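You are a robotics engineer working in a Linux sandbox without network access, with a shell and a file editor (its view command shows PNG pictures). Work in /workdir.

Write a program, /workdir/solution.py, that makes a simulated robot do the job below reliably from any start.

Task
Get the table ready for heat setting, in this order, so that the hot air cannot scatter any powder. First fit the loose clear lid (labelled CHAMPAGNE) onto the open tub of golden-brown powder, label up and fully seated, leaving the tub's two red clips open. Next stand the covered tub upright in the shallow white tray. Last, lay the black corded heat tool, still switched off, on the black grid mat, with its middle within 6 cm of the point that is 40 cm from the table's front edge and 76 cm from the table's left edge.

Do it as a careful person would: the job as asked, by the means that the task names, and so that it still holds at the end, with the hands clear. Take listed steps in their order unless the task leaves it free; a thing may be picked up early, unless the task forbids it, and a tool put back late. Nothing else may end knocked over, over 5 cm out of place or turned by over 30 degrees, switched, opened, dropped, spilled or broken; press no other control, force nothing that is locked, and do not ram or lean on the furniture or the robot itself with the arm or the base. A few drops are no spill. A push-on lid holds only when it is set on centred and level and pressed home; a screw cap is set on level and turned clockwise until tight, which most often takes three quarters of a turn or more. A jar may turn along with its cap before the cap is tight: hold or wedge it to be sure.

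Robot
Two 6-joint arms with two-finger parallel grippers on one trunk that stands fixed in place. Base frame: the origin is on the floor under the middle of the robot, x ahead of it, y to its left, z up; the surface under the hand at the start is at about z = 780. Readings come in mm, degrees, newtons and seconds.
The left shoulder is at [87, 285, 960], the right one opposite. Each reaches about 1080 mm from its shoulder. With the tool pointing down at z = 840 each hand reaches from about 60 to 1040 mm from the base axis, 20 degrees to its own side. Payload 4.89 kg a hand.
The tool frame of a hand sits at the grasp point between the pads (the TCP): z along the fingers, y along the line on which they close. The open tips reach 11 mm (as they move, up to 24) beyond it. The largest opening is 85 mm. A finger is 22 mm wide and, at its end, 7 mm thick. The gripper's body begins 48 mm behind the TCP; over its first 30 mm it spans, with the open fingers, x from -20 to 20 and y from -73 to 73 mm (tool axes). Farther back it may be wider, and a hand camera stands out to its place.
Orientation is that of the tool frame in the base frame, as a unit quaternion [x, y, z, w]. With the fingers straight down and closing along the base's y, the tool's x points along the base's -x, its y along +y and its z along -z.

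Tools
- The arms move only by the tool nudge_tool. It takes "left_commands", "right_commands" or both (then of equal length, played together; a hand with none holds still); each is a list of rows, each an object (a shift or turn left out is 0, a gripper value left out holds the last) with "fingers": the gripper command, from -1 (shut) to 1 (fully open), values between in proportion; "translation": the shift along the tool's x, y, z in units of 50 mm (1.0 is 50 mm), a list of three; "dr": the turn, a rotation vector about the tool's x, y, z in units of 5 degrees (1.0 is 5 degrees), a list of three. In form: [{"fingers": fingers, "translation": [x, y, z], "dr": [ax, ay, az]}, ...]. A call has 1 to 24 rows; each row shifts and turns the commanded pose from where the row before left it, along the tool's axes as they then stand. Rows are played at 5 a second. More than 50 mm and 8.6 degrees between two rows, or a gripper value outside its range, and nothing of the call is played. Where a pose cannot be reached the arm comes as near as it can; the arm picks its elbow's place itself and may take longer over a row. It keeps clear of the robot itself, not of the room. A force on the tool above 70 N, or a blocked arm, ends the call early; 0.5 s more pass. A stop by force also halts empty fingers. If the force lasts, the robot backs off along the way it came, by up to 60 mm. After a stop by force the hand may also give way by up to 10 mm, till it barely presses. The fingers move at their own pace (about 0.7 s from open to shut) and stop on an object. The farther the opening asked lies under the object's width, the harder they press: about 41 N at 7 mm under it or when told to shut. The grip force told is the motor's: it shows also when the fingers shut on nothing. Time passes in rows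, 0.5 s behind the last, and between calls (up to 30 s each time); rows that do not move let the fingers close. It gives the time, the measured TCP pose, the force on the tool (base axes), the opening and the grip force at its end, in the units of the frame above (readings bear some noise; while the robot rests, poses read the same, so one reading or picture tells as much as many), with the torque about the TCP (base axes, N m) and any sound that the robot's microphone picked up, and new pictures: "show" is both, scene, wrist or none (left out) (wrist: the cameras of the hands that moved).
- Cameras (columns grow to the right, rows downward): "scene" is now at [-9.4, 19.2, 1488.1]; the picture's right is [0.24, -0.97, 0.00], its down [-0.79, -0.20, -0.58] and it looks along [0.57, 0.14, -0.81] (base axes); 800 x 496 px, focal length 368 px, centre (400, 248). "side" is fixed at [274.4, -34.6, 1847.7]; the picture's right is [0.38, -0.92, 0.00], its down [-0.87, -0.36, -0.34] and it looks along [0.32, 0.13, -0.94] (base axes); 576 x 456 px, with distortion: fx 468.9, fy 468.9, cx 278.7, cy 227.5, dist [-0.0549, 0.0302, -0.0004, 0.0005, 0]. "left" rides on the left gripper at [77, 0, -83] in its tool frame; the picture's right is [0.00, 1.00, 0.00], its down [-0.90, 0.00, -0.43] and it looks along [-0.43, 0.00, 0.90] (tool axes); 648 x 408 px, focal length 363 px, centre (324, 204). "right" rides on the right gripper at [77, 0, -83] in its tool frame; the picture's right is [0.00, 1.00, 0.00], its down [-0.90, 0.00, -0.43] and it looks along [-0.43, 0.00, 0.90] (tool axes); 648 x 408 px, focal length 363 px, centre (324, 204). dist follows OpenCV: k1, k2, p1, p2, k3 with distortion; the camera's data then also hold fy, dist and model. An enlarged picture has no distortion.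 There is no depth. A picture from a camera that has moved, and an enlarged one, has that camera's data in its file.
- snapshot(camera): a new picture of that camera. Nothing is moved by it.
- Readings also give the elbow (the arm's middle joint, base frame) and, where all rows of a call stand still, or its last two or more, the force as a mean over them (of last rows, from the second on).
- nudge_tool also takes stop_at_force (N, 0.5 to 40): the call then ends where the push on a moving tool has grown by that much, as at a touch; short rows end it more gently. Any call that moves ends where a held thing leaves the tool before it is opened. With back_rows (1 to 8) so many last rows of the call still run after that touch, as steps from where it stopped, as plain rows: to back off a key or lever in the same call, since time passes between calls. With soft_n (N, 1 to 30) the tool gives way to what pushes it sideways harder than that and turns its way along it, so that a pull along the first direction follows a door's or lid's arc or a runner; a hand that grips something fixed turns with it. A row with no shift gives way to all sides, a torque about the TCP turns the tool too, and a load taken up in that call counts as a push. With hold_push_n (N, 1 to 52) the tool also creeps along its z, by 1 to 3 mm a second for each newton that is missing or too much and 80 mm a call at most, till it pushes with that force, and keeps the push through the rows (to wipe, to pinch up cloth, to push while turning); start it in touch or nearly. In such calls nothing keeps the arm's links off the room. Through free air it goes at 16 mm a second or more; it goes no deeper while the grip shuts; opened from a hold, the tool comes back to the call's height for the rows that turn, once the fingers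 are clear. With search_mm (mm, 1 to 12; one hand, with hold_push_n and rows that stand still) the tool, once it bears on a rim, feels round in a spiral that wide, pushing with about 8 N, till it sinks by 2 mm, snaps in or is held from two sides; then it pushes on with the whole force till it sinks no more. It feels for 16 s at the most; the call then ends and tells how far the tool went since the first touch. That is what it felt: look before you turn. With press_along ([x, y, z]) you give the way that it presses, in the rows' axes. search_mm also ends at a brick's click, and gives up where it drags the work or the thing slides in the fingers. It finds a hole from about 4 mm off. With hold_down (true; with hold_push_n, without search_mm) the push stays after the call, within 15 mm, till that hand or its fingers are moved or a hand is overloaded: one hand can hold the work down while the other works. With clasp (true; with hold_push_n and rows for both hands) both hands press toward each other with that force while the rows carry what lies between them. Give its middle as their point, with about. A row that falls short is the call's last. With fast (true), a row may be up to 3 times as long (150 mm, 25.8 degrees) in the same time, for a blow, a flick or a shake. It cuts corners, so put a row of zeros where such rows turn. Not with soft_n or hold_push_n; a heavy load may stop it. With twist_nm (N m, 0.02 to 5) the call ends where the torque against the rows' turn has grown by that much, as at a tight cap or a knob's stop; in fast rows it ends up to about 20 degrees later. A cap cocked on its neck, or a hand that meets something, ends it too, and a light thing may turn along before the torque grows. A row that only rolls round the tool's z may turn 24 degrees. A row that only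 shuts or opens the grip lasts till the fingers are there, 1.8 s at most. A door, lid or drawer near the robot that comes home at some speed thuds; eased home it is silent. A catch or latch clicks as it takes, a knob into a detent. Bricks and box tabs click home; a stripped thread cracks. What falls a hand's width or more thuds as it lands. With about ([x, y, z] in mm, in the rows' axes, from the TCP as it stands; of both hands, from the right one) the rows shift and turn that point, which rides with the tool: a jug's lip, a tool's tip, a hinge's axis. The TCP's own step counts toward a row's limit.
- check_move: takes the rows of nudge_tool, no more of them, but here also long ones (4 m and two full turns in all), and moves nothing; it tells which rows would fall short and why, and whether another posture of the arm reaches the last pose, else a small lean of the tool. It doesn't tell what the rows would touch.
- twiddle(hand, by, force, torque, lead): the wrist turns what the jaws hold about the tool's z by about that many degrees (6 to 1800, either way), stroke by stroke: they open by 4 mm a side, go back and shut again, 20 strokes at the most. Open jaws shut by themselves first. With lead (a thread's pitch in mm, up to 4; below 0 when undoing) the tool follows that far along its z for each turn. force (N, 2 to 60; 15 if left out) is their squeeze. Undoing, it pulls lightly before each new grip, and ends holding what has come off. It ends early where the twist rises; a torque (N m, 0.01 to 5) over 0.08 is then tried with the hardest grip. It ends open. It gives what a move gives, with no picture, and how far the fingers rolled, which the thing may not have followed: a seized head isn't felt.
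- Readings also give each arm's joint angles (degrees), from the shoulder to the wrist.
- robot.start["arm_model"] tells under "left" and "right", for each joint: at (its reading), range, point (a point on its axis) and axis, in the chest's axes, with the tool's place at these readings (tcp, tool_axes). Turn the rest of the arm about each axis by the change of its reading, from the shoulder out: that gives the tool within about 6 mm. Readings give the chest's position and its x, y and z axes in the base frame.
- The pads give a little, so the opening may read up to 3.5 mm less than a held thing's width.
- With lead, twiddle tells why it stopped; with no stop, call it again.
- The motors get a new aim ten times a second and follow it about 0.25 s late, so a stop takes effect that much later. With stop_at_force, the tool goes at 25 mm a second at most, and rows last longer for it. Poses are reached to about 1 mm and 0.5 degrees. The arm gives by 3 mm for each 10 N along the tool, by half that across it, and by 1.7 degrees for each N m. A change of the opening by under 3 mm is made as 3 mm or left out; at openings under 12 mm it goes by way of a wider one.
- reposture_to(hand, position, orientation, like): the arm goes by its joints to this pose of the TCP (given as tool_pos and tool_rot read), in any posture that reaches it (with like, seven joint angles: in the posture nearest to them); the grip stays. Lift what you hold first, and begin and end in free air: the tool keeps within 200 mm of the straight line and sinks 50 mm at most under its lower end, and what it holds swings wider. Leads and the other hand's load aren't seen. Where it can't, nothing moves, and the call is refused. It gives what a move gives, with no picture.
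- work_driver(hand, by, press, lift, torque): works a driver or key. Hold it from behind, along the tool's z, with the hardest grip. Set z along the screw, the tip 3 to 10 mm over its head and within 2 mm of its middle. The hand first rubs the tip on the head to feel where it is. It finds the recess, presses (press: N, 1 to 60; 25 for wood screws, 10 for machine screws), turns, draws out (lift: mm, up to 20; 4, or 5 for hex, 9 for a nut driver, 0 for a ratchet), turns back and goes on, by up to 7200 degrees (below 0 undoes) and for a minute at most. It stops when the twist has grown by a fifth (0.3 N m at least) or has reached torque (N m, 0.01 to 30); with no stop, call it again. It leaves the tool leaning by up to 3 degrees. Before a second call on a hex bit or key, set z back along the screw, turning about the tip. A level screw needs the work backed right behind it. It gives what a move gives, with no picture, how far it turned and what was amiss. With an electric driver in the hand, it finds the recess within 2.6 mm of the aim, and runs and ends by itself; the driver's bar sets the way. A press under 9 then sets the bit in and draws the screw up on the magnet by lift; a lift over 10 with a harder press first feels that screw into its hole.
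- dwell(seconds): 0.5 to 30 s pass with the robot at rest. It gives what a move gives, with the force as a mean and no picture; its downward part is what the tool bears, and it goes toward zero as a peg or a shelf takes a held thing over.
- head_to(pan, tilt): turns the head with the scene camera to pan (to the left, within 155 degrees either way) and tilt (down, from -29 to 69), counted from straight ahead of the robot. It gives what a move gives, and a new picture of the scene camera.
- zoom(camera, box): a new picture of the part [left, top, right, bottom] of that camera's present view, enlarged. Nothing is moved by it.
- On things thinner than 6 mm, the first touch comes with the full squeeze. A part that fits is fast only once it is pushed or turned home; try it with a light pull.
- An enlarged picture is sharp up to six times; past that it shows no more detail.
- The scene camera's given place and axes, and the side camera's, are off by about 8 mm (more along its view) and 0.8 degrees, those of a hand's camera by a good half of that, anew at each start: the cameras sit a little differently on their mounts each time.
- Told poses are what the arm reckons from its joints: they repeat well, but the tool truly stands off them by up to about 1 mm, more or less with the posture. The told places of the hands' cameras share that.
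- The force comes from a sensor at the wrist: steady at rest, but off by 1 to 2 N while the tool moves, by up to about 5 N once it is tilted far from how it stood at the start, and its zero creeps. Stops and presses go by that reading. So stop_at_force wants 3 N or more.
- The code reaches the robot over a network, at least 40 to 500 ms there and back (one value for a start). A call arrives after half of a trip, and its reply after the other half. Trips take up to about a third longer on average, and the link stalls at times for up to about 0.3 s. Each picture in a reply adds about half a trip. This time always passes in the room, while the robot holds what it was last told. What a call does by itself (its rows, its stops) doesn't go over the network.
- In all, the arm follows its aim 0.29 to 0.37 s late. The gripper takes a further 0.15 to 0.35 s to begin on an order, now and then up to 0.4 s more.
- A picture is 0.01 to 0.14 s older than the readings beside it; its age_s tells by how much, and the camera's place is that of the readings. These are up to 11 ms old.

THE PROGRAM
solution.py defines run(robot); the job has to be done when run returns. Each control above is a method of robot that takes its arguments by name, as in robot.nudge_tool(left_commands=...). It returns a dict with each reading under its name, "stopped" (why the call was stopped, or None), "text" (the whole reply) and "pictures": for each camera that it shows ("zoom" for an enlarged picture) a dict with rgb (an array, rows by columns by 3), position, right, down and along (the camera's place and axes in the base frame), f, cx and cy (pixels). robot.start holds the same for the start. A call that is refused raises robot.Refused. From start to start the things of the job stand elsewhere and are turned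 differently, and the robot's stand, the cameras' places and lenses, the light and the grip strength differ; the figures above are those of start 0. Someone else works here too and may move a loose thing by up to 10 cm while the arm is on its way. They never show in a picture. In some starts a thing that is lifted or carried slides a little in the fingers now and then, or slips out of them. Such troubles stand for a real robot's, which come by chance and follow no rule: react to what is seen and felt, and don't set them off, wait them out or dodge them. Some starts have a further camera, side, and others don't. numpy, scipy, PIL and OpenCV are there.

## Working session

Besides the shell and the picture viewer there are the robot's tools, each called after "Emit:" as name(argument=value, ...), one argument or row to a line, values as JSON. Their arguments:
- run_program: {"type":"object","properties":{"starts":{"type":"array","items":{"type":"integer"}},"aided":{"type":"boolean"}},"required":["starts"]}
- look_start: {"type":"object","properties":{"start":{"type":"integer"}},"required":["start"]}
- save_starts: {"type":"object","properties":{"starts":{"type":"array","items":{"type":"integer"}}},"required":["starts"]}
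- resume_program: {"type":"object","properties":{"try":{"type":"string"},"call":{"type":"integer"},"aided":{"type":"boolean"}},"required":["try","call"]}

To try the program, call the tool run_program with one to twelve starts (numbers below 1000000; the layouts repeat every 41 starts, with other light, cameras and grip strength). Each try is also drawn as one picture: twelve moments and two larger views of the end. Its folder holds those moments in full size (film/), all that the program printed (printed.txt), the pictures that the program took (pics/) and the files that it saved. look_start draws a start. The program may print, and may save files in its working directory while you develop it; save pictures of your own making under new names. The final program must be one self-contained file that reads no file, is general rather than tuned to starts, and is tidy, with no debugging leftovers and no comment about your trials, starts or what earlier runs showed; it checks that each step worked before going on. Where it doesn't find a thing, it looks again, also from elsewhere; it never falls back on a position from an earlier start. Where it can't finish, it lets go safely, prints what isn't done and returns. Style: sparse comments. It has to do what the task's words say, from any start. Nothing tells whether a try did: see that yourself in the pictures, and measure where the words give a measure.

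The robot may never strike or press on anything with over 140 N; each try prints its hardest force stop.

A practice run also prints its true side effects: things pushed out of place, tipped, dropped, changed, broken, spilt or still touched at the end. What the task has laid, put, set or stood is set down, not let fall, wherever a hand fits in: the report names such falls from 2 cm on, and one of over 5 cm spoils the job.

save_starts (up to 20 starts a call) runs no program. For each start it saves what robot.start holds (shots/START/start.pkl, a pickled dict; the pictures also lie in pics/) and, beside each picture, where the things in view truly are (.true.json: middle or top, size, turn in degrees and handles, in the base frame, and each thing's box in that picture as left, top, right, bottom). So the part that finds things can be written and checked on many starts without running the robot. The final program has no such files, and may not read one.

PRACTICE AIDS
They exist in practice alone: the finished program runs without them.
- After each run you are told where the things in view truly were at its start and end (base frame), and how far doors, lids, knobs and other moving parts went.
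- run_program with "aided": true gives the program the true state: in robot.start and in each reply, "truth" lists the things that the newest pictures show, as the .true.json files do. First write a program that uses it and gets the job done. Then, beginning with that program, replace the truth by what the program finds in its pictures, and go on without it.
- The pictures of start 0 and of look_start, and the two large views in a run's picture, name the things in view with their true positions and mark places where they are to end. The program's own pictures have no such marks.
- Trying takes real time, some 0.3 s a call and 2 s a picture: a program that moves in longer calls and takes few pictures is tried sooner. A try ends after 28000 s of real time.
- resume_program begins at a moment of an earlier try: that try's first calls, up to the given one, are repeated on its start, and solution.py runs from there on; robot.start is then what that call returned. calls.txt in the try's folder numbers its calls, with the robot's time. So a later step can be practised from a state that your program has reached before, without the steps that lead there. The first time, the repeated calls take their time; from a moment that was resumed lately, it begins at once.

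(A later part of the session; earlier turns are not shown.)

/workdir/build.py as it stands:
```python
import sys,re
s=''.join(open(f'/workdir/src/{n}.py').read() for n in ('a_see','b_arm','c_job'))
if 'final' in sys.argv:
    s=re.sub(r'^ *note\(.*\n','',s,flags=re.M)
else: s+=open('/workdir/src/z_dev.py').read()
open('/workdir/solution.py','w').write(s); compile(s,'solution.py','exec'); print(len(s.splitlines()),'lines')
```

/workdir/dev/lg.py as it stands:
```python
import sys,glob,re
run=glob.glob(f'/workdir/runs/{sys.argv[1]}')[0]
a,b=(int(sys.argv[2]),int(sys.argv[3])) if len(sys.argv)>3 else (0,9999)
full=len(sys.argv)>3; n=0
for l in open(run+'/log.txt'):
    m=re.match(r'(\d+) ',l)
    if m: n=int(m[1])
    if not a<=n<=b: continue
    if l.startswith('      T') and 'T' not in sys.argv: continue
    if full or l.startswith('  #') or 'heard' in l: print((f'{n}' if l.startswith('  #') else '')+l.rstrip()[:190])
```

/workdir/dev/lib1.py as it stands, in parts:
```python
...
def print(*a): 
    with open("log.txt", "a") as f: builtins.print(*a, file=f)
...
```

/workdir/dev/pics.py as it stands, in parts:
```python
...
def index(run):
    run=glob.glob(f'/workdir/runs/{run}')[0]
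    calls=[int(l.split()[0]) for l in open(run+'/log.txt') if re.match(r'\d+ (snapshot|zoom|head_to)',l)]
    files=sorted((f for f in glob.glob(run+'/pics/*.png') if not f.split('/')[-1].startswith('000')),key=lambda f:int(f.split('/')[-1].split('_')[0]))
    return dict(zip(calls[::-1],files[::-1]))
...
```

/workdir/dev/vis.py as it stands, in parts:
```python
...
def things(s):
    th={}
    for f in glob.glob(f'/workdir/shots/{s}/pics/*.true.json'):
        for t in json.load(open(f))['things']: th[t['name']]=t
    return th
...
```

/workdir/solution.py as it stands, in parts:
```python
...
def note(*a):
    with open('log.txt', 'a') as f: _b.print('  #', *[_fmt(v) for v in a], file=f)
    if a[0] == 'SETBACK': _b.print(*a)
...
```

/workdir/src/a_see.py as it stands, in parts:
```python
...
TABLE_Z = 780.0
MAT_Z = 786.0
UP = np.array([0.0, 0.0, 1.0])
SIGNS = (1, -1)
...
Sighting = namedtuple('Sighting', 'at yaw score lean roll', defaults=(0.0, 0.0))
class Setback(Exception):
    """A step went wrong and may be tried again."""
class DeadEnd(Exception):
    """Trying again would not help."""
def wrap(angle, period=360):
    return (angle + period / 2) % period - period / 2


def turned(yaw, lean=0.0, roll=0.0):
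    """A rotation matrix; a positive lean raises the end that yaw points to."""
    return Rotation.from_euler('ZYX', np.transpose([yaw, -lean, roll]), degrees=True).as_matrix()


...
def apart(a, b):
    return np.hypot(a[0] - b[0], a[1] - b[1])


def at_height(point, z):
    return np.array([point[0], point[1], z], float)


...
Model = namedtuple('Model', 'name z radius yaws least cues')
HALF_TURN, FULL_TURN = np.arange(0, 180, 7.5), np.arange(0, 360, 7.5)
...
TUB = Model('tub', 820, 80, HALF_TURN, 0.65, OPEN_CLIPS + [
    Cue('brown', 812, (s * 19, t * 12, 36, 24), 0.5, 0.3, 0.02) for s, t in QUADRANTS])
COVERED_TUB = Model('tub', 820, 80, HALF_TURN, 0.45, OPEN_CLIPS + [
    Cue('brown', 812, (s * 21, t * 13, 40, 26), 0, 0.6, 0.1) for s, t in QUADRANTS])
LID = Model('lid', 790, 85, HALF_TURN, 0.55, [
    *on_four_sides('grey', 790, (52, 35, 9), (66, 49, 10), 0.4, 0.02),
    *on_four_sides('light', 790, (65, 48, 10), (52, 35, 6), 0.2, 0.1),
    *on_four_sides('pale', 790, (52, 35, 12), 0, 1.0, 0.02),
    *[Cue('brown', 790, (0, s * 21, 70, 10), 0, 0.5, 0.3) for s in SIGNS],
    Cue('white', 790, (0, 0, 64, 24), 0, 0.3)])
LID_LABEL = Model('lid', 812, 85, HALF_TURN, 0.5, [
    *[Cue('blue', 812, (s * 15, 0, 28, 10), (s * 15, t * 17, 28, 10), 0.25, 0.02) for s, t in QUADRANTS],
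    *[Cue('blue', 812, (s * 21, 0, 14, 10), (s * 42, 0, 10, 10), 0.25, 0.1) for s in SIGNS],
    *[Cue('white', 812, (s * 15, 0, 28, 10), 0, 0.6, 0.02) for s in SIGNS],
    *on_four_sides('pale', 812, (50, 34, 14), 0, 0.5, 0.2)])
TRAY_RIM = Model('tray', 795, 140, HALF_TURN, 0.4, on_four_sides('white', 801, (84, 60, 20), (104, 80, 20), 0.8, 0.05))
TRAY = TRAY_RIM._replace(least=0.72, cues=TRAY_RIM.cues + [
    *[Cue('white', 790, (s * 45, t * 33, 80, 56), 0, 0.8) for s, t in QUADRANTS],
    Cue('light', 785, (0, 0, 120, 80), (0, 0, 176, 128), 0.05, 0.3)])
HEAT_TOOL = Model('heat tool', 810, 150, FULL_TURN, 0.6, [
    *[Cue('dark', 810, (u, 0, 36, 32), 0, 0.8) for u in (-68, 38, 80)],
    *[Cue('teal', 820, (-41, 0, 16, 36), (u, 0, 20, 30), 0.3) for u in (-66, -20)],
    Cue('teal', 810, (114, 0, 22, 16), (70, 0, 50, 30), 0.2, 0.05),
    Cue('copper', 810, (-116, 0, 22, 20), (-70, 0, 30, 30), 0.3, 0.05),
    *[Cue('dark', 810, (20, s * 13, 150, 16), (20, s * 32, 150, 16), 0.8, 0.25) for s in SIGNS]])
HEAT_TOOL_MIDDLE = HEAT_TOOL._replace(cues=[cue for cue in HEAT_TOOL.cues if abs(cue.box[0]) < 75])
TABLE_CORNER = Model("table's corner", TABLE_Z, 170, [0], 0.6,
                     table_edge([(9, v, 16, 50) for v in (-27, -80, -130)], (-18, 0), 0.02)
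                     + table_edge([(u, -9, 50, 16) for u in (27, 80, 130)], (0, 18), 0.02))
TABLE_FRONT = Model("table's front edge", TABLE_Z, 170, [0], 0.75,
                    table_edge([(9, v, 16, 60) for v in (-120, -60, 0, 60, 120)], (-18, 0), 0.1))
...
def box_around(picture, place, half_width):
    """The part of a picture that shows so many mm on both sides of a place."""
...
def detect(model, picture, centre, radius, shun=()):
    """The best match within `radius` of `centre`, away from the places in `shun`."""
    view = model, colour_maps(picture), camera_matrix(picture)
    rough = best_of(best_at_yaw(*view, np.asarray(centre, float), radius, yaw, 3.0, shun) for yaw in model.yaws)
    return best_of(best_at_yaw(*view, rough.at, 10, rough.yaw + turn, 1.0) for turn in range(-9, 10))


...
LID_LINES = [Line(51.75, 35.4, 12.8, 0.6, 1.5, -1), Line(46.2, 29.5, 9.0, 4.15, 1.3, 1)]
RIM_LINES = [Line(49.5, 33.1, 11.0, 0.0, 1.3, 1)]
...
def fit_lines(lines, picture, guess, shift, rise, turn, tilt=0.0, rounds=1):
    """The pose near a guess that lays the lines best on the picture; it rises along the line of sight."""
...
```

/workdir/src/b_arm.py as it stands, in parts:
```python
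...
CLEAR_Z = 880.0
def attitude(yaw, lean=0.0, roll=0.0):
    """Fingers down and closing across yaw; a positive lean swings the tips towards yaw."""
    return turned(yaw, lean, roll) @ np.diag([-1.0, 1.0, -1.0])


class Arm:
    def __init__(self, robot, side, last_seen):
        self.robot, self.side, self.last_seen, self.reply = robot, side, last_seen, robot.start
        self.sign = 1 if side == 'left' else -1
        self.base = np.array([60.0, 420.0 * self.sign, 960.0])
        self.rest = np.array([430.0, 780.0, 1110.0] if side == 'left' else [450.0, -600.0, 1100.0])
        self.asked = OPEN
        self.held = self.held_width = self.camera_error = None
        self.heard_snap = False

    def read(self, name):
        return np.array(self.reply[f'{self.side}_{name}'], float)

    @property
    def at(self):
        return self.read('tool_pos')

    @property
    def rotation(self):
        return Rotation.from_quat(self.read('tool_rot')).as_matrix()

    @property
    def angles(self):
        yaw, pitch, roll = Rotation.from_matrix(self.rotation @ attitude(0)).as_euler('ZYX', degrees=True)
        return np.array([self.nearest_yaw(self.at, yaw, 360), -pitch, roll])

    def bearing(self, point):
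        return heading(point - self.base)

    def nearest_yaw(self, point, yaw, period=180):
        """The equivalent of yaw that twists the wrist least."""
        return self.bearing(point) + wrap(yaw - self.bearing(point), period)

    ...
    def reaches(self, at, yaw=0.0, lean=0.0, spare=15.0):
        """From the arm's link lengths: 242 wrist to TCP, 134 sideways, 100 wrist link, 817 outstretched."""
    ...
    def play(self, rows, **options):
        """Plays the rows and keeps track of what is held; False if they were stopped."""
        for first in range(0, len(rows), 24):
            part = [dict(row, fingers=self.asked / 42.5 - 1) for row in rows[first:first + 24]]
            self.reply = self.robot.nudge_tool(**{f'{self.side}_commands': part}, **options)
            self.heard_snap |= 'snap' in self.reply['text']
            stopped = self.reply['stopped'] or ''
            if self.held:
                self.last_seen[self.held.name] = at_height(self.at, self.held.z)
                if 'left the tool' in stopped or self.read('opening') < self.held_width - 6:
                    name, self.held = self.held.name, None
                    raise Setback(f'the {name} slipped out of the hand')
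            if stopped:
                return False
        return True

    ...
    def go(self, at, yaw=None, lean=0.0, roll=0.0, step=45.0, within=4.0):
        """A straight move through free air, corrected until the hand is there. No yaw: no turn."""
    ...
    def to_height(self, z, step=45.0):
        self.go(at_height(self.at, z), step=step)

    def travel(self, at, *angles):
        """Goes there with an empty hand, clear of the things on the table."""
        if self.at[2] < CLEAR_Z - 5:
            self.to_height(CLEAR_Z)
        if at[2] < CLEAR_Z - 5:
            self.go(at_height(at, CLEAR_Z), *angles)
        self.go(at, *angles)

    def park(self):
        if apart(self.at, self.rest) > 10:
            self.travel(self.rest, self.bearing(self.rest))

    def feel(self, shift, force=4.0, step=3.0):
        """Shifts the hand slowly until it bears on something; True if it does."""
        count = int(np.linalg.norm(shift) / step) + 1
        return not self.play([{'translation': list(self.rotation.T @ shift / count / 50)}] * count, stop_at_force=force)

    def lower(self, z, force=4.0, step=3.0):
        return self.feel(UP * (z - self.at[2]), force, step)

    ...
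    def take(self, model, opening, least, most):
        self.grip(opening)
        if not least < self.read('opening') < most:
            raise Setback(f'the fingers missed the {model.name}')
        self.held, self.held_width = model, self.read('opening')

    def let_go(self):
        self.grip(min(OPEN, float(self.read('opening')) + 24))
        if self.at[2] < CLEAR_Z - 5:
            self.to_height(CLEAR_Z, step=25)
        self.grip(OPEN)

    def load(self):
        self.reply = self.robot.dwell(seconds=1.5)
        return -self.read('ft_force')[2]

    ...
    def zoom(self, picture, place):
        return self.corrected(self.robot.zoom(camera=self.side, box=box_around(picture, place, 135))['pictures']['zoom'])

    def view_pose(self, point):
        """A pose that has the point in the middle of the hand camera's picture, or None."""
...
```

```bash
cd /workdir && python3 - <<'E'
p='src/a_see.py'; s=open(p).read()
s=s.replace("LID_LABEL = Model('lid', 812, 85, HALF_TURN, 0.5, [","LID_LABEL = Model('lid', 812, 85, HALF_TURN, 0.75, [")
open(p,'w').write(s)
p='src/b_arm.py'; s=open(p).read()
s=s.replace("self.held = self.held_width = self.camera_error = None","self.held = self.camera_error = None")
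s=s.replace("if 'left the tool' in stopped or self.read('opening') < self.held_width - 6:","if 'left the tool' in stopped or self.read('gripper_force') < 5:")
s=s.replace("self.held, self.held_width = model, self.read('opening')","self.held = model")
open(p,'w').write(s)
E
cat > src/c_job.py <<'E'


# ---------------------------------------------------------------- the job

FROM_FRONT, FROM_LEFT = 400.0, 760.0
BACK_ROW = 765.0          # behind this, counted from the front edge, stand the tubs that are not meant
LID_HEIGHT, RIM_HEIGHT, COVERED_HEIGHT = 12.0, 42.0, 45.0
LID_GRIP = 5.0            # the TCP over the lid's top
TUB_WEIGHT = 1.2
TOOL_GRIP = 33.0          # the grip behind the heat tool's middle, clear of its switch
TOOL_GRIP_Z = 815.0
CORD_YAW = -75.0          # the socket is at the table's back right
CORD_CLEAR_Z = 1150.0     # from here the cord hangs over the small things instead of sweeping them


def normal(thing):
    return turned(thing.yaw, thing.lean, thing.roll)[:, 2]


def tilt_of(thing):
    return np.hypot(thing.lean, thing.roll)


class Job:
    def __init__(self, robot):
        self.robot, self.last_seen = robot, {}
        self.left, self.right = (Arm(robot, side, self.last_seen) for side in ('left', 'right'))
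        self.scene = self.corner = self.goal = self.midway = self.lid_spot = None

    def use(self, arm):
        (self.right if arm is self.left else self.left).park()
        return arm

    def release(self):
        """Sets down whatever is held and lifts the hands clear."""
        for arm in (self.left, self.right):
            with suppress(Setback):
                if arm.held:
                    arm.lower(TABLE_Z + 10, force=8, step=5)
            with suppress(Setback):
                arm.let_go()

    def attempt(self, step, tries=8):
        for left in reversed(range(tries)):
            try:
                return step()
            except Setback as why:
                note('SETBACK', step.__name__, why)
                self.release()
                if not left:
                    raise DeadEnd(why)

    # ------------------------------------------------------------ looking

    def overview(self):
        self.left.park()
        self.right.park()
        self.scene = self.robot.head_to(pan=0, tilt=48)['pictures']['scene']

    def candidates(self, model):
        """Places on the table that look like the thing from the head, best first."""
        tried = []
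        for _ in range(6):
            place = detect(model, self.scene, self.corner + (400, -900, 0), 800, shun=tried).at
            tried.append(place)
            if 0 < place[0] - self.corner[0] < BACK_ROW + 30 and 0 < self.corner[1] - place[1] < 1700:
                close = self.robot.zoom(camera='scene', box=box_around(self.scene, place, 300))['pictures']['zoom']
                seen = detect(model, close, place, 60)
                note('candidate', model.name, place, seen)
                if seen.score > model.least - 0.1:
                    yield seen.at

    def guesses(self, model):
        last = self.last_seen.get(model.name)
        if last is not None:
            yield last
        self.overview()
        yield from self.candidates(model)
        grid = [at_height(self.corner + (u, v, 0), model.z) for u in (130, 360, 590) for v in range(-450, -1600, -220)]
        yield from sorted(grid, key=lambda place: apart(place, self.midway if last is None else last))

    def pick_out_lid(self, arm, picture, place):
        """The clear lid takes on the colours of whatever it lies on, so each likely spot is tried by its lines."""
        tried = []
        for model in (LID_LABEL, LID, LID_LABEL, LID_LABEL):
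            seen = detect(model, picture, place, 170, shun=tried)
            if seen.score > model.least:
                tried.append(seen.at)
                lid = fit_lid_lines(arm.zoom(picture, seen.at), seen, 13, 28)
                note('spot', seen, lid)
                if lid.score > 0.4:
                    return lid
        return None

    def inspect(self, model, place):
        """A close look with a hand camera at what lies around a place."""
        for _ in range(3):
            arms = [self.right, self.left] if model is HEAT_TOOL and place[1] < -100 else [self.left, self.right]
            arm = next((arm for arm in arms if arm.view_pose(place)), None)
            if arm is None:
                return None
            self.use(arm).travel(*arm.view_pose(place))
            picture = arm.picture()
            if model is LID:
                return self.pick_out_lid(arm, picture, place)
            seen = detect(model, picture, place, 170)
            note('inspect', model.name, place, seen)
            if seen.score < model.least - 0.15:
                return None
            if apart(seen.at, place) < 40:
                return seen if seen.score > model.least else None
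            place = seen.at
        return None

    def find(self, model):
        for place in self.guesses(model):
            seen = self.inspect(model, place)
            if seen and seen.at[0] - self.corner[0] < BACK_ROW:
                self.last_seen[model.name] = seen.at
                return seen
        raise DeadEnd(f'the {model.name} was not found')

    def find_edge(self, model, places):
        arm = self.use(self.left)
        for place in np.array(places, float):
            arm.travel(place + (70, -130, 340), 90, -10)
            seen = detect(model, arm.picture(), place, 200)
            note('edge', seen)
            if seen.score > model.least:
                return seen.at
        raise DeadEnd(f'the {model.name} was not found')

    def survey(self):
        """Measures the place for the heat tool from the table's edges and gets a first sight of the things."""
        self.corner = self.find_edge(TABLE_CORNER, [(x, y, TABLE_Z) for y in (950, 1100, 800) for x in (360, 260, 480)])
        self.overview()
        for model in (LID, TUB, TRAY, HEAT_TOOL):
            place = next(self.candidates(model), None)
            if place is not None:
                self.last_seen[model.name] = place
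        front = self.find_edge(TABLE_FRONT, [self.corner - (0, d, 0) for d in (1050, 850, 550)])
        along = (front - self.corner) / apart(front, self.corner)
        self.goal = at_height(self.corner + FROM_LEFT * along + FROM_FRONT * np.cross(UP, along), MAT_Z)
        self.midway = np.array([self.goal[0] - 10, 10, MAT_Z])
        note('goal', self.goal, self.corner, front)

    def measure_lid(self, lid):
        """The lid's pose from just above it."""
        arm = self.use(self.left)
        lid = arm.facing(lid)
        arm.travel(lid.at + 60 * normal(lid), lid.yaw, lid.lean, lid.roll)
        lid = fit_lid_lines(arm.picture(), lid, 9, 12)
        note('lid', lid)
        if lid.score < 0.45:
            raise Setback('the lid is not where it was')
        return lid

    def calibrate(self):
        """Seen with the hand turned both ways, the lid shows how far the camera sits off its place."""
        arm, fits = self.use(self.left), []
        arm.camera_error = None
        lid = self.find(LID)
        for side in SIGNS:
            arm.travel(at_height(lid.at, CLEAR_Z), arm.bearing(lid.at) + side * 90)
            fits.append(fit_lid_lines(arm.picture(), lid, 13, 10))
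        note('calibrate', fits)
        if min(fit.score for fit in fits) < 0.4:
            raise Setback('the lid is not where it was')
        self.lid_spot = at_height((fits[0].at + fits[1].at) / 2, TABLE_Z + LID_HEIGHT)
        arm.camera_error = arm.rotation.T @ (fits[1].at - self.lid_spot)
        if apart(self.measure_lid(lid._replace(at=self.lid_spot)).at, self.lid_spot) > 3:
            raise Setback('the lid has moved')

    # ------------------------------------------------------------ the lid

    def lift_by_lid(self, lid, model):
        """Takes the lid by its long sides and lifts it a little; True if the tub's weight comes with it."""
        arm = self.left
        arm.go(lid.at + 20 * normal(lid), lid.yaw, lid.lean, lid.roll, within=0.8)
        empty = arm.load()
        grip = lid.at + LID_GRIP * normal(lid)
        arm.feel(grip - arm.at)
        if np.linalg.norm(arm.at - grip) > 3:
            raise Setback('a finger came down on the lid')
        arm.take(model, 68, 74, 82)
        arm.to_height(grip[2] + 15 + tilt_of(lid), step=5)
        weight = arm.load() - empty
        note('weight', weight)
        arm.go(arm.at, lid.yaw, step=15)
        return weight > TUB_WEIGHT / 2

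    def put_lid_aside(self):
        arm = self.left
        arm.to_height(max(arm.at[2], MAT_Z + RIM_HEIGHT + 35), step=10)
        arm.go(at_height(self.lid_spot, arm.at[2]), step=25)
        self.release()

    def choose_pinch(self, tub):
        """The most upright grip on an end wall or a corner of the tub that an arm reaches."""
        spots = [((49, 0, 0), 0), ((44, 28, 0), 45), ((44, -28, 0), -45)]
        options = []
        for arm, lean, end, (spot, facing) in product((self.left, self.right), range(0, 46, 5), (0, 180), spots):
            wall = tub.at + turned(tub.yaw + end) @ spot
            yaw = arm.nearest_yaw(wall, tub.yaw + facing + 90)
            rotation = attitude(yaw, lean)
            at = at_height(wall - rotation @ (lean / 4, 0, 24), MAT_Z + RIM_HEIGHT - 9 - (rotation @ (11, 0, 24))[2])
            if arm.reaches(at, yaw, lean, 8) and arm.reaches(at + UP * 40, yaw, lean, 8):
                options.append((lean + abs(facing) / 4 + 15 * (arm is self.right), arm, at, yaw, lean))
        if not options:
            raise DeadEnd('the tub is out of reach')
        return min(options, key=lambda option: option[0])[1:]

    def fetch_tub(self, tub):
        """Brings the open tub nearer by its wall, level and just clear of the mat."""
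        arm, at, yaw, lean = self.choose_pinch(tub)
        note('pinch', arm.side, at, yaw, lean)
        self.use(arm).grip(30)
        arm.travel(at + UP * 40, yaw, lean)
        seen = detect(TUB, arm.picture(), tub.at, 130)
        note('before pinch', seen)
        if apart(seen.at, tub.at) > 12 or abs(wrap(seen.yaw - tub.yaw, 180)) > 10:
            raise Setback('the tub is not where it was')
        if arm.lower(at[2]):
            raise Setback('a finger came down on the tub')
        arm.take(TUB, 0, -2, 14)
        spot = self.goal if arm is self.left else self.midway
        arm.to_height(at[2] + 14, step=4)
        arm.go(at_height(spot + at - tub.at, at[2] + 14), step=15)
        arm.lower(at[2], force=10, step=2)
        arm.let_go()
        self.last_seen[TUB.name] = at_height(spot, TUB.z)

    def tub_within_reach(self):
        for _ in range(3):
            tub = self.find(TUB)
            if self.left.reaches(tub.at + UP * 90, spare=25):
                return tub
            self.fetch_tub(tub)
        raise Setback('the tub is still too far away')

    def measure_rim(self, tub):
        arm = self.use(self.left)
        rim = arm.facing(tub._replace(at=at_height(tub.at, MAT_Z + RIM_HEIGHT)))
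        arm.travel(rim.at + UP * 36, rim.yaw)
        rim = fit_lines(RIM_LINES, arm.picture(), rim, 9, 9, 8)
        note('rim', rim)
        if rim.score < 0.35:
            raise Setback('the tub is not where it was')
        return rim

    def aim_lid(self, rim):
        """From above the tub: the hand's pose that has the held lid home, or None if either has gone astray."""
        arm = self.left
        arm.go(rim.at + UP * 70, rim.yaw, step=20)
        picture = arm.picture()
        tub = detect(COVERED_TUB, picture, rim.at, 130)
        lid = fit_lines(LID_LINES, picture, Sighting(arm.at - UP * 6, rim.yaw, 0), 10, 9, 5, 10, rounds=4)
        note('hover', tub, lid, arm.at, arm.angles)
        if apart(tub.at, rim.at) > 14 or abs(wrap(tub.yaw - rim.yaw, 180)) > 12 or lid.score < 0.35:
            return None
        if tilt_of(lid) < 2.5:
            lid = fit_lines(LID_LINES, picture, lid._replace(lean=0.0, roll=0.0), 2, 2, 1)
        note('held', lid)
        turn = turned(rim.yaw) @ turned(lid.yaw, lid.lean, lid.roll).T
        return rim.at + UP * (COVERED_HEIGHT - RIM_HEIGHT) + turn @ (arm.at - lid.at), arm.angles_of(turn @ arm.rotation)

    def seat_lid(self, rim):
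        """Presses the held lid onto the rim; False if it does not go in."""
        arm = self.left
        for u, v in [(0, 0), (0, 0), (1, 0), (-1, 0), (0, 1), (0, -1)]:
            aim = self.aim_lid(rim)
            if aim is None:
                return False
            home, angles = aim
            arm.go(home + turned(rim.yaw) @ (1.6 * u, 1.6 * v, 15), *angles, step=20, within=0.5)
            arm.lower(home[2] + 2, force=5, step=1.5)
            note('touch', u, v, arm.at - home)
            if arm.at[2] < home[2] + 4.5:
                arm.heard_snap = False
                for force in (22, 20):
                    arm.lower(arm.at[2] - 11, force=force, step=1)
                    note('press', arm.at - home, arm.heard_snap)
                    if arm.heard_snap:
                        break
                arm.to_height(home[2], step=3)
                return True
            arm.to_height(home[2] + 15, step=5)
        return False

    def fit_lid(self):
        arm = self.left
        lid = self.find(LID)
        if lid.at[2] > MAT_Z + 25 or apart(lid.at, self.last_seen.get(TUB.name, self.goal)) < 125:
            if self.lift_by_lid(self.measure_lid(lid), LID):
                return self.release()
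            self.put_lid_aside()
        rim = self.measure_rim(self.tub_within_reach())
        self.lift_by_lid(self.measure_lid(self.find(LID)), LID)
        arm.to_height(TABLE_Z + 50, step=10)
        if apart(arm.at, rim.at) > 150:
            arm.go(at_height(rim.at + (arm.at - rim.at) * 140 / apart(arm.at, rim.at), arm.at[2]), step=25)
        arm.to_height(rim.at[2] + 35, step=12)
        if not self.seat_lid(rim):
            self.put_lid_aside()
            raise Setback('the lid did not go onto the tub')
        arm.let_go()
        lid = self.measure_lid(rim._replace(at=rim.at + UP * (COVERED_HEIGHT - RIM_HEIGHT)))
        if tilt_of(lid) or lid.at[2] > rim.at[2] + 8:
            raise Setback('the lid does not sit flat')

    # ------------------------------------------------------------ the tray

    def tray_around(self, tub):
        """The tray, if the tub that the left camera looks at stands in it or on it."""
        if apart(tub.at, self.last_seen.get(TRAY.name, (0, 0))) > 130:
            return None
        tray = detect(TRAY_RIM, self.left.picture(), tub.at, 110)
        note('tray around', tray)
        return tray if tray.score > TRAY_RIM.least else None

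    def carry_tub(self, tray):
        arm = self.left
        floor = TABLE_Z + COVERED_HEIGHT + LID_GRIP + 3
        yaw = arm.nearest_yaw(tray.at, tray.yaw)
        arm.to_height(floor + 32, step=8)
        arm.go(at_height(tray.at - turned(yaw) @ (30, 0, 0), floor + 32), yaw, step=20)
        note('tray end', arm.picture()['f'], tray, arm.at)
        arm.go(at_height(tray.at, floor + 32), step=15, within=2)
        arm.lower(floor - 8, step=2)
        note('floor', arm.at)
        arm.let_go()

    def stand_tub(self):
        for _ in range(5):
            tub = self.find(COVERED_TUB)
            tray = self.tray_around(tub) or self.find(TRAY)
            lid = self.measure_lid(tub._replace(at=at_height(tub.at, MAT_Z + COVERED_HEIGHT)))
            off = abs((lid.at - tray.at) @ turned(tray.yaw))
            note('off', off)
            if off[0] < 25 and off[1] < 20 and not tilt_of(lid) and lid.at[2] < MAT_Z + COVERED_HEIGHT + 4:
                return
            if self.lift_by_lid(lid, TUB):
                self.carry_tub(tray)
            else:
                self.left.held = LID
                self.last_seen[TUB.name] = tub.at
                self.put_lid_aside()
                self.attempt(self.fit_lid)
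        raise Setback('the tub does not stand in the tray')

    # ------------------------------------------------------------ the heat tool

    def carry_tool(self, tool):
        """Takes the heat tool to its place, or to where the other arm can take over."""
        grip = at_height(tool.at + turned(tool.yaw) @ (TOOL_GRIP, 0, 0), TOOL_GRIP_Z)
        arm = self.use(self.left if self.left.reaches(grip + UP * 80, spare=40) else self.right)
        place = (self.goal if arm is self.left else self.midway) + turned(CORD_YAW) @ (TOOL_GRIP, 0, 0)
        turn = wrap(CORD_YAW - tool.yaw)
        yaw = min((arm.nearest_yaw(grip, tool.yaw + end, 360) for end in (0, 180)),
                  key=lambda yaw: max(abs(yaw - arm.bearing(grip)), abs(yaw + turn - arm.bearing(place))))
        arm.grip(66)
        arm.travel(grip + UP * 70, yaw)
        seen = detect(HEAT_TOOL_MIDDLE, arm.picture(), tool.at, 30)
        note('above tool', seen, tool)
        if seen.score < 0.3 or apart(seen.at, tool.at) > 22:
            raise Setback('the heat tool is not where it was')
        if arm.lower(grip[2], step=5):
            raise Setback('a finger came down on the heat tool')
        arm.take(HEAT_TOOL, 33, 37, 50)
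        arm.to_height(grip[2] + 55, step=12)
        for point, angle in ((at_height(grip, CORD_CLEAR_Z), yaw), (at_height(place, CORD_CLEAR_Z), yaw + turn)):
            while not arm.reaches(point, spare=30):
                point = point + at_height(arm.base - point, 0) * 0.02
            arm.go(point, angle, step=25)
        arm.go(at_height(place, TOOL_GRIP_Z + 45), step=20)
        arm.lower(TOOL_GRIP_Z - 12, force=8)
        note('laid', arm.at)
        arm.let_go()

    def lay_tool(self):
        for _ in range(4):
            tool = self.find(HEAT_TOOL)
            if apart(tool.at, self.goal) < 30:
                return
            self.carry_tool(tool)
        raise Setback('the heat tool is not at its place')


def run(robot):
    job = Job(robot)
    steps = [(job.survey, 'measuring the table'), (job.calibrate, 'checking the camera'), (job.fit_lid, 'fitting the lid'),
             (job.stand_tub, 'standing the tub in the tray'), (job.lay_tool, 'laying the heat tool on the mat')]
    for done, (step, _) in enumerate(steps):
        try:
            job.attempt(step)
        except (DeadEnd, robot.Refused) as why:
            job.release()
            print(f'Not done: {", ".join(name for _, name in steps[done:])} ({why}).')
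            break
    else:
        print('Done.')
    with suppress(Setback):
        job.left.park()
        job.right.park()
E
cat >> src/a_see.py <<'E'


def fit_lid_lines(picture, guess, shift, rise):
    """The pose of a lid near a guess; it counts as level unless a tilt fits clearly better."""
    level = fit_lines(LID_LINES, picture, guess._replace(lean=0.0, roll=0.0), shift, rise, 10, rounds=3)
    tilted = fit_lines(LID_LINES, picture, guess, shift, rise, 15, 32, rounds=15)
    return tilted if np.hypot(tilted.lean, tilted.roll) > 3 and tilted.score > level.score + 0.03 else level
E
python3 - <<'E'
p='/workdir/src/b_arm.py'; s=open(p).read()
old=s[s.index("    @property\n    def angles(self):"):s.index("    def bearing(self")]
new='''    @property
    def angles(self):
        return self.angles_of(self.rotation)

    def angles_of(self, rotation):
        yaw, pitch, roll = Rotation.from_matrix(rotation @ attitude(0)).as_euler('ZYX', degrees=True)
        return np.array([self.nearest_yaw(self.at, yaw, 360), -pitch, roll])

'''
s=s.replace(old,new); open(p,'w').write(s)
E
cd /workdir && python3 build.py && python3 -m pyflakes solution.py 2>&1 | head
```

```text
855 lines
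python3.13: No module named pyflakes
```

Emit:
run_program(
  starts=[0,1,24,7],
  aided=true,
)

```text
start 0: the program ran to its end; ended at 280 s after 150 calls; force stops 0; side effects: none; picture: runs/012_start0/film.png
truly, at the start (base frame, mm): champagne powder tub middle [871.0, 128.0, 807.0], turned -154.0 degrees; powder catch tray middle [488.0, 383.0, 791.0], turned 116.0 degrees; heat tool middle [522.0, -269.0, 805.0], turned -117.0 degrees; glass mat top [740.0, 245.0, 786.0], turned -90.0 degrees; dandelion seed stamp middle [718.0, 406.0, 788.0], turned -90.0 degrees; big dandelion stamp middle [729.0, 419.0, 788.0], turned -90.0 degrees; thank you stamp middle [700.0, 469.0, 788.0], turned -90.0 degrees; powder spoon middle [650.0, -185.0, 787.0], turned 82.0 degrees; second dandelion stamp middle [730.0, 438.0, 788.0], turned -90.0 degrees; love stamp middle [718.0, 477.0, 788.0], turned -90.0 degrees; small word stamp middle [765.0, 425.0, 788.0], turned -90.0 degrees; hello stamp middle [739.0, 491.0, 788.0], turned -90.0 degrees; clear stamp sheet middle [758.0, 467.0, 786.0], turned -66.0 degrees; puffball stamp middle [783.0, 432.0, 788.0], turned -90.0 degrees; heat tool switch middle [521.0, -272.0, 835.0], slid to 0.0 (shut 0.0, open 8.0); wish stamp middle [776.0, 501.0, 788.0], turned -90.0 degrees
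truly, at the end (base frame, mm): champagne powder tub middle [485.0, 381.0, 805.0], turned -153.0 degrees; powder catch tray middle [488.0, 383.0, 791.0], turned 116.0 degrees; heat tool middle [747.0, 240.0, 811.0], turned -80.0 degrees; glass mat top [740.0, 245.0, 786.0], turned -90.0 degrees; kraft gift tag middle [660.0, 815.0, 780.0], its own corners [[635.0, 841.0, 780.0], [640.0, 771.0, 780.0], [686.0, 775.0, 780.0], [681.0, 844.0, 780.0]], 100% lying open; blank cream card middle [665.0, 700.0, 780.0], its own corners [[635.0, 747.0, 780.0], [629.0, 657.0, 780.0], [695.0, 653.0, 780.0], [701.0, 742.0, 780.0]], 100% lying open; white gift tag middle [660.0, 925.0, 780.0], its own corners [[640.0, 955.0, 780.0], [634.0, 885.0, 780.0], [679.0, 881.0, 780.0], [686.0, 951.0, 780.0]], 100% lying open; fine brush middle [635.0, -360.0, 785.0], turned -88.0 degrees
truly, parts that move: heat tool switch slides from 0 (shut) to 8 (open) mm: 0 at the start, 0 to 0 on the way, 0 at the end; right clip turns from 0 (shut) to 95 (open) degrees: 96 at the start, 96 to 96.1 on the way, 96.1 at the end; left clip turns from 0 (shut) to 95 (open) degrees: 62 at the start, 62 to 65 on the way, 65 at the end; buttons tub left clip turns from 0 (shut) to 95 (open) degrees: -0 at the start, -0 to -0 on the way, -0 at the end; spare tub left clip turns from 0 (shut) to 95 (open) degrees: -0 at the start, -0 to -0 on the way, -0 at the end
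Done.

start 1: the program ran to its end; ended at 408 s after 196 calls; force stops 0; side effects: none; picture: runs/012_start1/film.png
truly, at the start (base frame, mm): champagne powder tub middle [1064.0, 140.0, 807.0], turned -50.0 degrees; powder catch tray middle [486.0, 410.0, 791.0], turned 167.0 degrees; heat tool middle [796.0, -352.0, 805.0], turned -97.0 degrees; glass mat top [790.0, 245.0, 786.0], turned -90.0 degrees; powder spoon middle [700.0, -185.0, 787.0], turned 82.0 degrees; heat tool switch middle [795.0, -355.0, 835.0], slid to 0.0 (shut 0.0, open 8.0); fine brush middle [685.0, -360.0, 785.0], turned -88.0 degrees; champagne tub lid middle [570.0, 0.0, 786.0], turned -65.0 degrees; clear ink lid middle [895.0, -185.0, 793.0], turned -86.0 degrees; clear ink pad middle [895.0, -185.0, 787.0], turned -86.0 degrees; long acrylic block middle [885.0, -290.0, 789.0], turned -87.0 degrees; big dandelion stamp middle [779.0, 419.0, 788.0], turned -90.0 degrees; birthday stamp middle [885.0, -290.0, 781.0], turned 93.0 degrees; second dandelion stamp middle [780.0, 438.0, 788.0], turned -90.0 degrees; love stamp middle [768.0, 477.0, 788.0], turned -90.0 degrees; clear stamp sheet middle [808.0, 467.0, 786.0], turned -66.0 degrees
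truly, at the end (base frame, mm): champagne powder tub middle [485.0, 412.0, 805.0], turned -102.0 degrees; powder catch tray middle [486.0, 410.0, 791.0], turned 167.0 degrees; heat tool middle [796.0, -352.0, 805.0], turned -97.0 degrees; glass mat top [790.0, 245.0, 786.0], turned -90.0 degrees; kraft gift tag middle [710.0, 815.0, 780.0], its own corners [[685.0, 841.0, 780.0], [690.0, 771.0, 780.0], [736.0, 775.0, 780.0], [731.0, 844.0, 780.0]], 100% lying open; left clip middle [496.0, 461.0, 820.0], turned to 62.0 degrees (shut 0.0, open 95.0); blank cream card middle [715.0, 700.0, 780.0], its own corners [[685.0, 747.0, 780.0], [679.0, 657.0, 780.0], [745.0, 653.0, 780.0], [751.0, 742.0, 780.0]], 100% lying open
truly, parts that move: heat tool switch slides from 0 (shut) to 8 (open) mm: 0 at the start, 0 to 0 on the way, 0 at the end; left clip turns from 0 (shut) to 95 (open) degrees: 62 at the start, 62 to 62 on the way, 62 at the end; right clip turns from 0 (shut) to 95 (open) degrees: 96 at the start, 96 to 96 on the way, 96 at the end; buttons tub left clip turns from 0 (shut) to 95 (open) degrees: -0 at the start, -0 to -0 on the way, -0 at the end; spare tub left clip turns from 0 (shut) to 95 (open) degrees: -0 at the start, -0 to -0 on the way, -0 at the end; buttons tub right clip turns from 0 (shut) to 95 (open) degrees: -0 at the start, -0 to -0 on the way, -0 at the end; spare tub right clip turns from 0 (shut) to 95 (open) degrees: -0 at the start, -0 to -0 on the way, -0 at the end; stamp cleaner spray trigger turns from 0 (shut) to 20 (open) degrees: -0 at the start, -0 to -0 on the way, -0 at the end
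SETBACK fit_lid the lid slipped out of the hand
Not done: standing the tub in the tray, laying the heat tool on the mat (the tray was not found).

start 24: the program ran to its end; ended at 374 s after 174 calls; force stops 0; side effects: none; picture: runs/012_start24/film.png
truly, at the start (base frame, mm): champagne powder tub middle [699.0, 293.0, 807.0], turned -25.0 degrees; powder catch tray middle [371.0, 358.0, 791.0], turned 117.0 degrees; heat tool middle [742.0, -564.0, 805.0], turned -10.0 degrees; glass mat top [690.0, 195.0, 786.0], turned -90.0 degrees; left clip middle [653.0, 314.0, 822.0], turned to 62.0 degrees (shut 0.0, open 95.0); right clip middle [747.0, 271.0, 816.0], turned to 96.0 degrees (shut 0.0, open 95.0); powder spoon middle [600.0, -235.0, 787.0], turned 82.0 degrees; big dandelion stamp middle [679.0, 369.0, 788.0], turned -90.0 degrees; second dandelion stamp middle [680.0, 388.0, 788.0], turned -90.0 degrees; thank you stamp middle [650.0, 419.0, 788.0], turned -90.0 degrees; champagne tub lid middle [470.0, -50.0, 786.0], turned -65.0 degrees; love stamp middle [668.0, 427.0, 788.0], turned -90.0 degrees; clear stamp sheet middle [708.0, 417.0, 786.0], turned -66.0 degrees; hello stamp middle [689.0, 441.0, 788.0], turned -90.0 degrees; flower mug sticker middle [792.0, 318.0, 788.0], turned -90.0 degrees; wish stamp middle [726.0, 451.0, 788.0], turned -90.0 degrees
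truly, at the end (base frame, mm): champagne powder tub middle [374.0, 358.0, 805.0], turned -152.0 degrees; powder catch tray middle [371.0, 358.0, 791.0], turned 117.0 degrees; heat tool middle [742.0, -564.0, 805.0], turned -10.0 degrees; glass mat top [690.0, 195.0, 786.0], turned -90.0 degrees; kraft gift tag middle [610.0, 765.0, 780.0], its own corners [[585.0, 791.0, 780.0], [590.0, 721.0, 780.0], [636.0, 725.0, 780.0], [631.0, 794.0, 780.0]], 100% lying open; fine brush middle [585.0, -410.0, 785.0], turned -88.0 degrees; white gift tag middle [610.0, 875.0, 780.0], its own corners [[590.0, 905.0, 780.0], [584.0, 835.0, 780.0], [629.0, 831.0, 780.0], [636.0, 901.0, 780.0]], 100% lying open; heat tool switch middle [745.0, -565.0, 835.0], slid to 0.0 (shut 0.0, open 8.0); blank cream card middle [615.0, 650.0, 780.0], its own corners [[585.0, 697.0, 780.0], [579.0, 607.0, 780.0], [645.0, 603.0, 780.0], [651.0, 692.0, 780.0]], 100% lying open; thanks wood stamp middle [705.0, 760.0, 793.0], turned -84.0 degrees; handmade wood stamp middle [710.0, 850.0, 793.0], turned -98.0 degrees; coral ink lid middle [720.0, 650.0, 793.0], turned -94.0 degrees
truly, parts that move: left clip turns from 0 (shut) to 95 (open) degrees: 62 at the start, 62 to 64.5 on the way, 64.5 at the end; right clip turns from 0 (shut) to 95 (open) degrees: 96 at the start, 96 to 96.1 on the way, 96.1 at the end; heat tool switch slides from 0 (shut) to 8 (open) mm: 0 at the start, 0 to 0 on the way, 0 at the end; peg jaw turns from 0 (shut) to 9 (open) degrees: -0 at the start, -0 to -0 on the way, -0 at the end; buttons drawer slides from 0 (shut) to 105 (open) mm: 0 at the start, 0 to 0 on the way, 0 at the end; clips drawer slides from 0 (shut) to 105 (open) mm: 0 at the start, 0 to 0 on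 the way, 0 at the end; thread drawer slides from 0 (shut) to 105 (open) mm: 0 at the start, 0 to 0 on the way, 0 at the end; buttons tub left clip turns from 0 (shut) to 95 (open) degrees: -0 at the start, -0 to -0 on the way, -0 at the end
SETBACK stand_tub the tub slipped out of the hand
Not done: standing the tub in the tray, laying the heat tool on the mat (the tray was not found).

start 7: the program ran to its end; ended at 491 s after 284 calls; force stops 0; side effects: none; picture: runs/012_start7/film.png
truly, at the start (base frame, mm): champagne powder tub middle [937.0, 183.0, 807.0], turned 72.0 degrees; powder catch tray middle [377.0, 203.0, 791.0], turned -63.0 degrees; heat tool middle [779.0, -522.0, 805.0], turned -127.0 degrees; glass mat top [690.0, 195.0, 786.0], turned -90.0 degrees; powder spoon middle [600.0, -235.0, 787.0], turned 82.0 degrees; clear ink lid middle [795.0, -235.0, 793.0], turned -86.0 degrees; fine brush middle [585.0, -410.0, 785.0], turned -88.0 degrees; clear ink pad middle [795.0, -235.0, 787.0], turned -86.0 degrees; long acrylic block middle [785.0, -340.0, 789.0], turned -87.0 degrees; big dandelion stamp middle [679.0, 369.0, 788.0], turned -90.0 degrees; birthday stamp middle [785.0, -340.0, 781.0], turned 93.0 degrees; thank you stamp middle [650.0, 419.0, 788.0], turned -90.0 degrees; second dandelion stamp middle [680.0, 388.0, 788.0], turned -90.0 degrees; love stamp middle [668.0, 427.0, 788.0], turned -90.0 degrees; clear stamp sheet middle [708.0, 417.0, 786.0], turned -66.0 degrees; champagne tub lid middle [470.0, -50.0, 786.0], turned -65.0 degrees
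truly, at the end (base frame, mm): champagne powder tub middle [376.0, 203.0, 805.0], turned 27.0 degrees; powder catch tray middle [377.0, 203.0, 791.0], turned -63.0 degrees; heat tool middle [675.0, 9.0, 811.0], turned -80.0 degrees; glass mat top [690.0, 195.0, 786.0], turned -90.0 degrees; kraft gift tag middle [610.0, 765.0, 780.0], its own corners [[585.0, 791.0, 780.0], [590.0, 721.0, 780.0], [636.0, 725.0, 780.0], [631.0, 794.0, 780.0]], 100% lying open; white gift tag middle [610.0, 875.0, 780.0], its own corners [[590.0, 905.0, 780.0], [584.0, 835.0, 780.0], [629.0, 831.0, 780.0], [636.0, 901.0, 780.0]], 100% lying open; fine brush middle [585.0, -410.0, 785.0], turned -88.0 degrees; blank cream card middle [615.0, 650.0, 780.0], its own corners [[585.0, 697.0, 780.0], [579.0, 607.0, 780.0], [645.0, 603.0, 780.0], [651.0, 692.0, 780.0]], 100% lying open; thanks wood stamp middle [705.0, 760.0, 793.0], turned -84.0 degrees; handmade wood stamp middle [710.0, 850.0, 793.0], turned -98.0 degrees; coral ink lid middle [720.0, 650.0, 793.0], turned -94.0 degrees; blank black card middle [615.0, 535.0, 780.0], its own corners [[580.0, 574.0, 780.0], [584.0, 492.0, 780.0], [650.0, 496.0, 780.0], [646.0, 578.0, 780.0]], 100% lying open
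truly, parts that move: heat tool switch slides from 0 (shut) to 8 (open) mm: 0 at the start, 0 to 0 on the way, 0 at the end; left clip turns from 0 (shut) to 95 (open) degrees: 62 at the start, 62 to 77.7 on the way, 77.7 at the end; right clip turns from 0 (shut) to 95 (open) degrees: 96 at the start, 96 to 96.1 on the way, 96.1 at the end; buttons tub left clip turns from 0 (shut) to 95 (open) degrees: -0 at the start, -0 to -0 on the way, -0 at the end; stamp cleaner spray trigger turns from 0 (shut) to 20 (open) degrees: -0 at the start, -0 to -0 on the way, -0 at the end; spare tub left clip turns from 0 (shut) to 95 (open) degrees: -0 at the start, -0 to -0 on the way, -0 at the end
SETBACK stand_tub the tub does not stand in the tray
SETBACK lay_tool the heat tool is not where it was
SETBACK lay_tool the heat tool is not where it was
SETBACK lay_tool the heat tool is not where it was
SETBACK lay_tool the heat tool is not where it was
SETBACK lay_tool the heat tool is not where it was
SETBACK lay_tool the heat tool is not where it was
SETBACK lay_tool the heat tool is not where it was
SETBACK lay_tool the heat tool is not where it was
Not done: laying the heat tool on the mat (the heat tool is not where it was).
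```

```bash
cd /workdir; python3 dev/lg.py 012_start0 | tail -32; echo; python3 dev/lg.py 012_start1 | sed -n 6,60p
```

```text
57  # press [ 0.1 -0.3 -2.5] True
63  # lid ([870.7 128.3 829.9] -63.79 0.71 0.00 0.00)
65  # inspect tub [869.6 127.3 820. ] ([871.3 128.4 820. ] 116.00 0.93 0.00 0.00)
67  # inspect tray [467.7 390.5 795. ] ([486.4 381.9 795. ] 116.50 0.85 0.00 0.00)
69  # lid ([870.5 128.2 830. ] -63.88 0.71 0.00 0.00)
69  # off [398.4 230.6  35. ]
75  # weight 1.90
80  # tray end 362.90 ([486.4 381.9 795. ] 116.50 0.85 0.00 0.00) [475.6 409.8 862.4]
82  # floor [485.6 382.5 833.5]
86  # inspect tub [485.6 382.5 820. ] ([485.2 383.4 820. ] 115.50 0.93 0.00 0.00)
87  # tray around ([486.2 381.7 795. ] 116.00 0.67 0.00 0.00)
89  # lid ([484.5 382.2 828. ] -63.91 0.76 -0.92 3.30)
89  # off [ 1.2  1.4 33. ]
95  # weight 0.70
99  # tray end 362.90 ([486.2 381.7 795. ] 116.00 0.67 0.00 0.00) [473.6 408.3 864.9]
101  # floor [486.4 382.3 835.5]
105  # inspect tub [486.4 382.3 820. ] ([485.5 381.9 820. ] 116.00 0.93 0.00 0.00)
106  # tray around ([485.5 381.9 795. ] 116.50 0.70 0.00 0.00)
108  # lid ([485.  381.  827.8] -63.79 0.75 -0.90 3.18)
108  # off [ 0.5  0.8 32.8]
115  # weight 1.80
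119  # tray end 362.90 ([485.5 381.9 795. ] 116.50 0.70 0.00 0.00) [472.8 408.5 865.5]
121  # floor [485.  382.2 834.7]
125  # inspect tub [485.  382.2 820. ] ([485.  382.2 820. ] 116.00 0.93 0.00 0.00)
126  # tray around ([486.3 381.7 795. ] 116.00 0.68 0.00 0.00)
128  # lid ([484.5 381.5 828.5] -63.41 0.69 0.00 0.00)
128  # off [ 0.6  1.8 33.5]
131  # inspect heat tool [ 503.8 -257.9  810. ] ([ 524.  -270.8  810. ] 243.00 0.89 0.00 0.00)
136  # above tool ([ 518.2 -276.6  810. ] 242.00 0.80 0.00 0.00) ([ 524.  -270.8  810. ] 243.00 0.89 0.00 0.00)
143  # laid [756.1 207.7 821. ]
148  # inspect heat tool [756.1 207.7 810. ] ([749.2 237.1 810. ] 279.50 0.69 0.00 0.00)
150  # real time 377.21

12  # edge ([ 389.1 -165.1  780. ] 0 0.93 0.00 0.00)
12  # goal [787.7 237.3 786. ] [385.1 995.9 780. ] [ 389.1 -165.1  780. ]
15  # spot ([555.7   7.1 812. ] 28.00 0.95 0.00 0.00) ([570.7   3.4 787.7] 25.02 0.63 0.00 0.00)
20  # calibrate [([568.5   0.2 786.2] 25.07 0.69 0.00 0.00), ([572.7   0.1 785.6] 25.02 0.68 0.00 0.00)]
23  # lid ([570.7  -0.3 792.1] 25.04 0.75 0.00 0.00)
27  # spot ([557.3   2.6 812. ] 28.00 0.95 0.00 0.00) ([570.7   1.3 793.6] 24.99 0.64 0.00 0.00)
29  # inspect tub [1055.1  146.7  820. ] ([1062.2  140.7  820. ] 39.50 0.93 0.00 0.00)
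29  # pinch left [1020.2  114.6  845. ] -50.50 35
32  # before pinch ([1058.8  138.5  820. ] 41.00 0.86 0.00 0.00)
42  # inspect tub [787.7 237.3 820. ] ([789.6 236.3 820. ] 40.50 0.97 0.00 0.00)
45  # rim ([790.3 236.8 827.3] 40.86 0.84 0.00 0.00)
49  # spot ([557.7   1.9 812. ] 28.00 0.95 0.00 0.00) ([570.7   1.1 793.6] 24.95 0.67 0.00 0.00)
52  # lid ([570.9   0.  791.9] 25.06 0.74 0.00 0.00)
58  # weight 0.10
60  # SETBACK fit_lid the lid slipped out of the hand
65  # spot ([558.6   1.6 812. ] 29.00 0.95 0.00 0.00) ([571.6   0.5 793.5] 25.52 0.67 0.00 0.00)
67  # inspect tub [789.6 236.3 820. ] ([790.4 237.  820. ] 40.50 0.97 0.00 0.00)
70  # rim ([790.2 236.8 827.4] 40.84 0.83 0.00 0.00)
74  # spot ([558.5   1.1 812. ] 29.00 0.95 0.00 0.00) ([571.8   0.6 793.6] 25.54 0.67 0.00 0.00)
77  # lid ([571.9  -0.9 792.1] 25.62 0.75 0.00 0.00)
83  # weight 0.70
89  # hover ([790.8 236.  820. ] 39.50 0.54 0.00 0.00) ([791.4 235.9 891.2] 40.60 0.79 0.28 -0.05) [790.6 236.2 898. ] [40.5 -0.1 -0.2]
89  # held ([791.4 235.8 891.5] 40.59 0.79 0.00 0.00)
93  # touch 0 0 [0.8 0.6 2.2]
94 L t200.0 [789.6, 237.2, 835.5] F[-3.6, 1.0, 13.5] o78.4 g38.2 22 ['heard: snap']
94  # press [ 0.2 -0.  -1.3] True
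100  # lid ([789.9 237.  830.3] 41.17 0.79 0.00 0.00)
102  # inspect tub [790.4 237.  820. ] ([794.7 238.4 820. ] 41.00 0.81 0.00 0.00)
104  # inspect tray [479. 414. 795.] ([486.5 410.9 795. ] 168.00 0.84 0.00 0.00)
106  # lid ([790.2 237.  830.3] 41.17 0.79 0.00 0.00)
106  # off [333.2 107.   35.3]
112  # weight 2.00
116  # tray end 362.90 ([486.5 410.9 795. ] 168.00 0.84 0.00 0.00) [455.8 415.1 866.1]
118  # floor [487.1 411.4 833.8]
122  # inspect tub [487.1 411.4 820. ] ([417.8 335.5 820. ] 122.00 0.65 0.00 0.00)
124  # inspect tub [417.8 335.5 820. ] ([486.3 412.2 820. ] 170.50 0.78 0.00 0.00)
126  # inspect tub [486.3 412.2 820. ] ([417.  336.3 820. ] 122.00 0.66 0.00 0.00)
129  # candidate tub [1136.1   57.9  820. ] ([1138.    58.9  820. ] 1.00 0.89 0.00 0.00)
132  # inspect tub [1138.    58.9  820. ] ([1144.    52.9  820. ] -1.00 0.89 0.00 0.00)
134  # inspect tray [486.5 410.9 795. ] ([486.5 410.9 795. ] 168.00 0.68 0.00 0.00)
137  # candidate tray [921.2 402.3 795. ] ([922.4 401.5 795. ] 7.50 0.71 0.00 0.00)
139  # inspect tray [922.4 401.5 795. ] ([943.1 405.2 795. ] 6.50 0.71 0.00 0.00)
140  # candidate tray [478.  410.1 795. ] ([478.  410.1 795. ] 169.50 0.67 0.00 0.00)
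142  # inspect tray [478.  410.1 795. ] ([486.5 410.9 795. ] 168.00 0.67 0.00 0.00)
143  # candidate tray [969.5 833.8 795. ] ([956.9 822.4 795. ] 173.50 0.60 0.00 0.00)
145  # inspect tray [515.1 325.9 795. ] ([486.4 408.1 795. ] 167.00 0.65 0.00 0.00)
147  # inspect tray [486.4 408.1 795. ] ([487.1 411.  795. ] 168.00 0.68 0.00 0.00)
149  # inspect tray [515.1 545.9 795. ] ([487.6 412.4 795. ] 168.00 0.69 0.00 0.00)
151  # inspect tray [487.6 412.4 795. ] ([487.1 410.5 795. ] 168.00 0.68 0.00 0.00)
153  # inspect tray [745.1 325.9 795. ] ([907.1 349.9 795. ] 90.00 0.50 0.00 0.00)
155  # inspect tray [745.1 545.9 795. ] ([645.5 689.1 795. ] 159.00 0.39 0.00 0.00)
157  # inspect tray [515.1 105.9 795. ] ([453.5 -17.1 795. ] 82.50 0.23 0.00 0.00)
159  # inspect tray [745.1 105.9 795. ] ([664.5 -46.6 795. ] 141.50 0.35 0.00 0.00)
161  # inspect tray [975.1 325.9 795. ] ([945.9 401.8 795. ] 7.50 0.71 0.00 0.00)
163  # inspect tray [945.9 401.8 795. ] ([944.5 404.6 795. ] 6.50 0.71 0.00 0.00)
```

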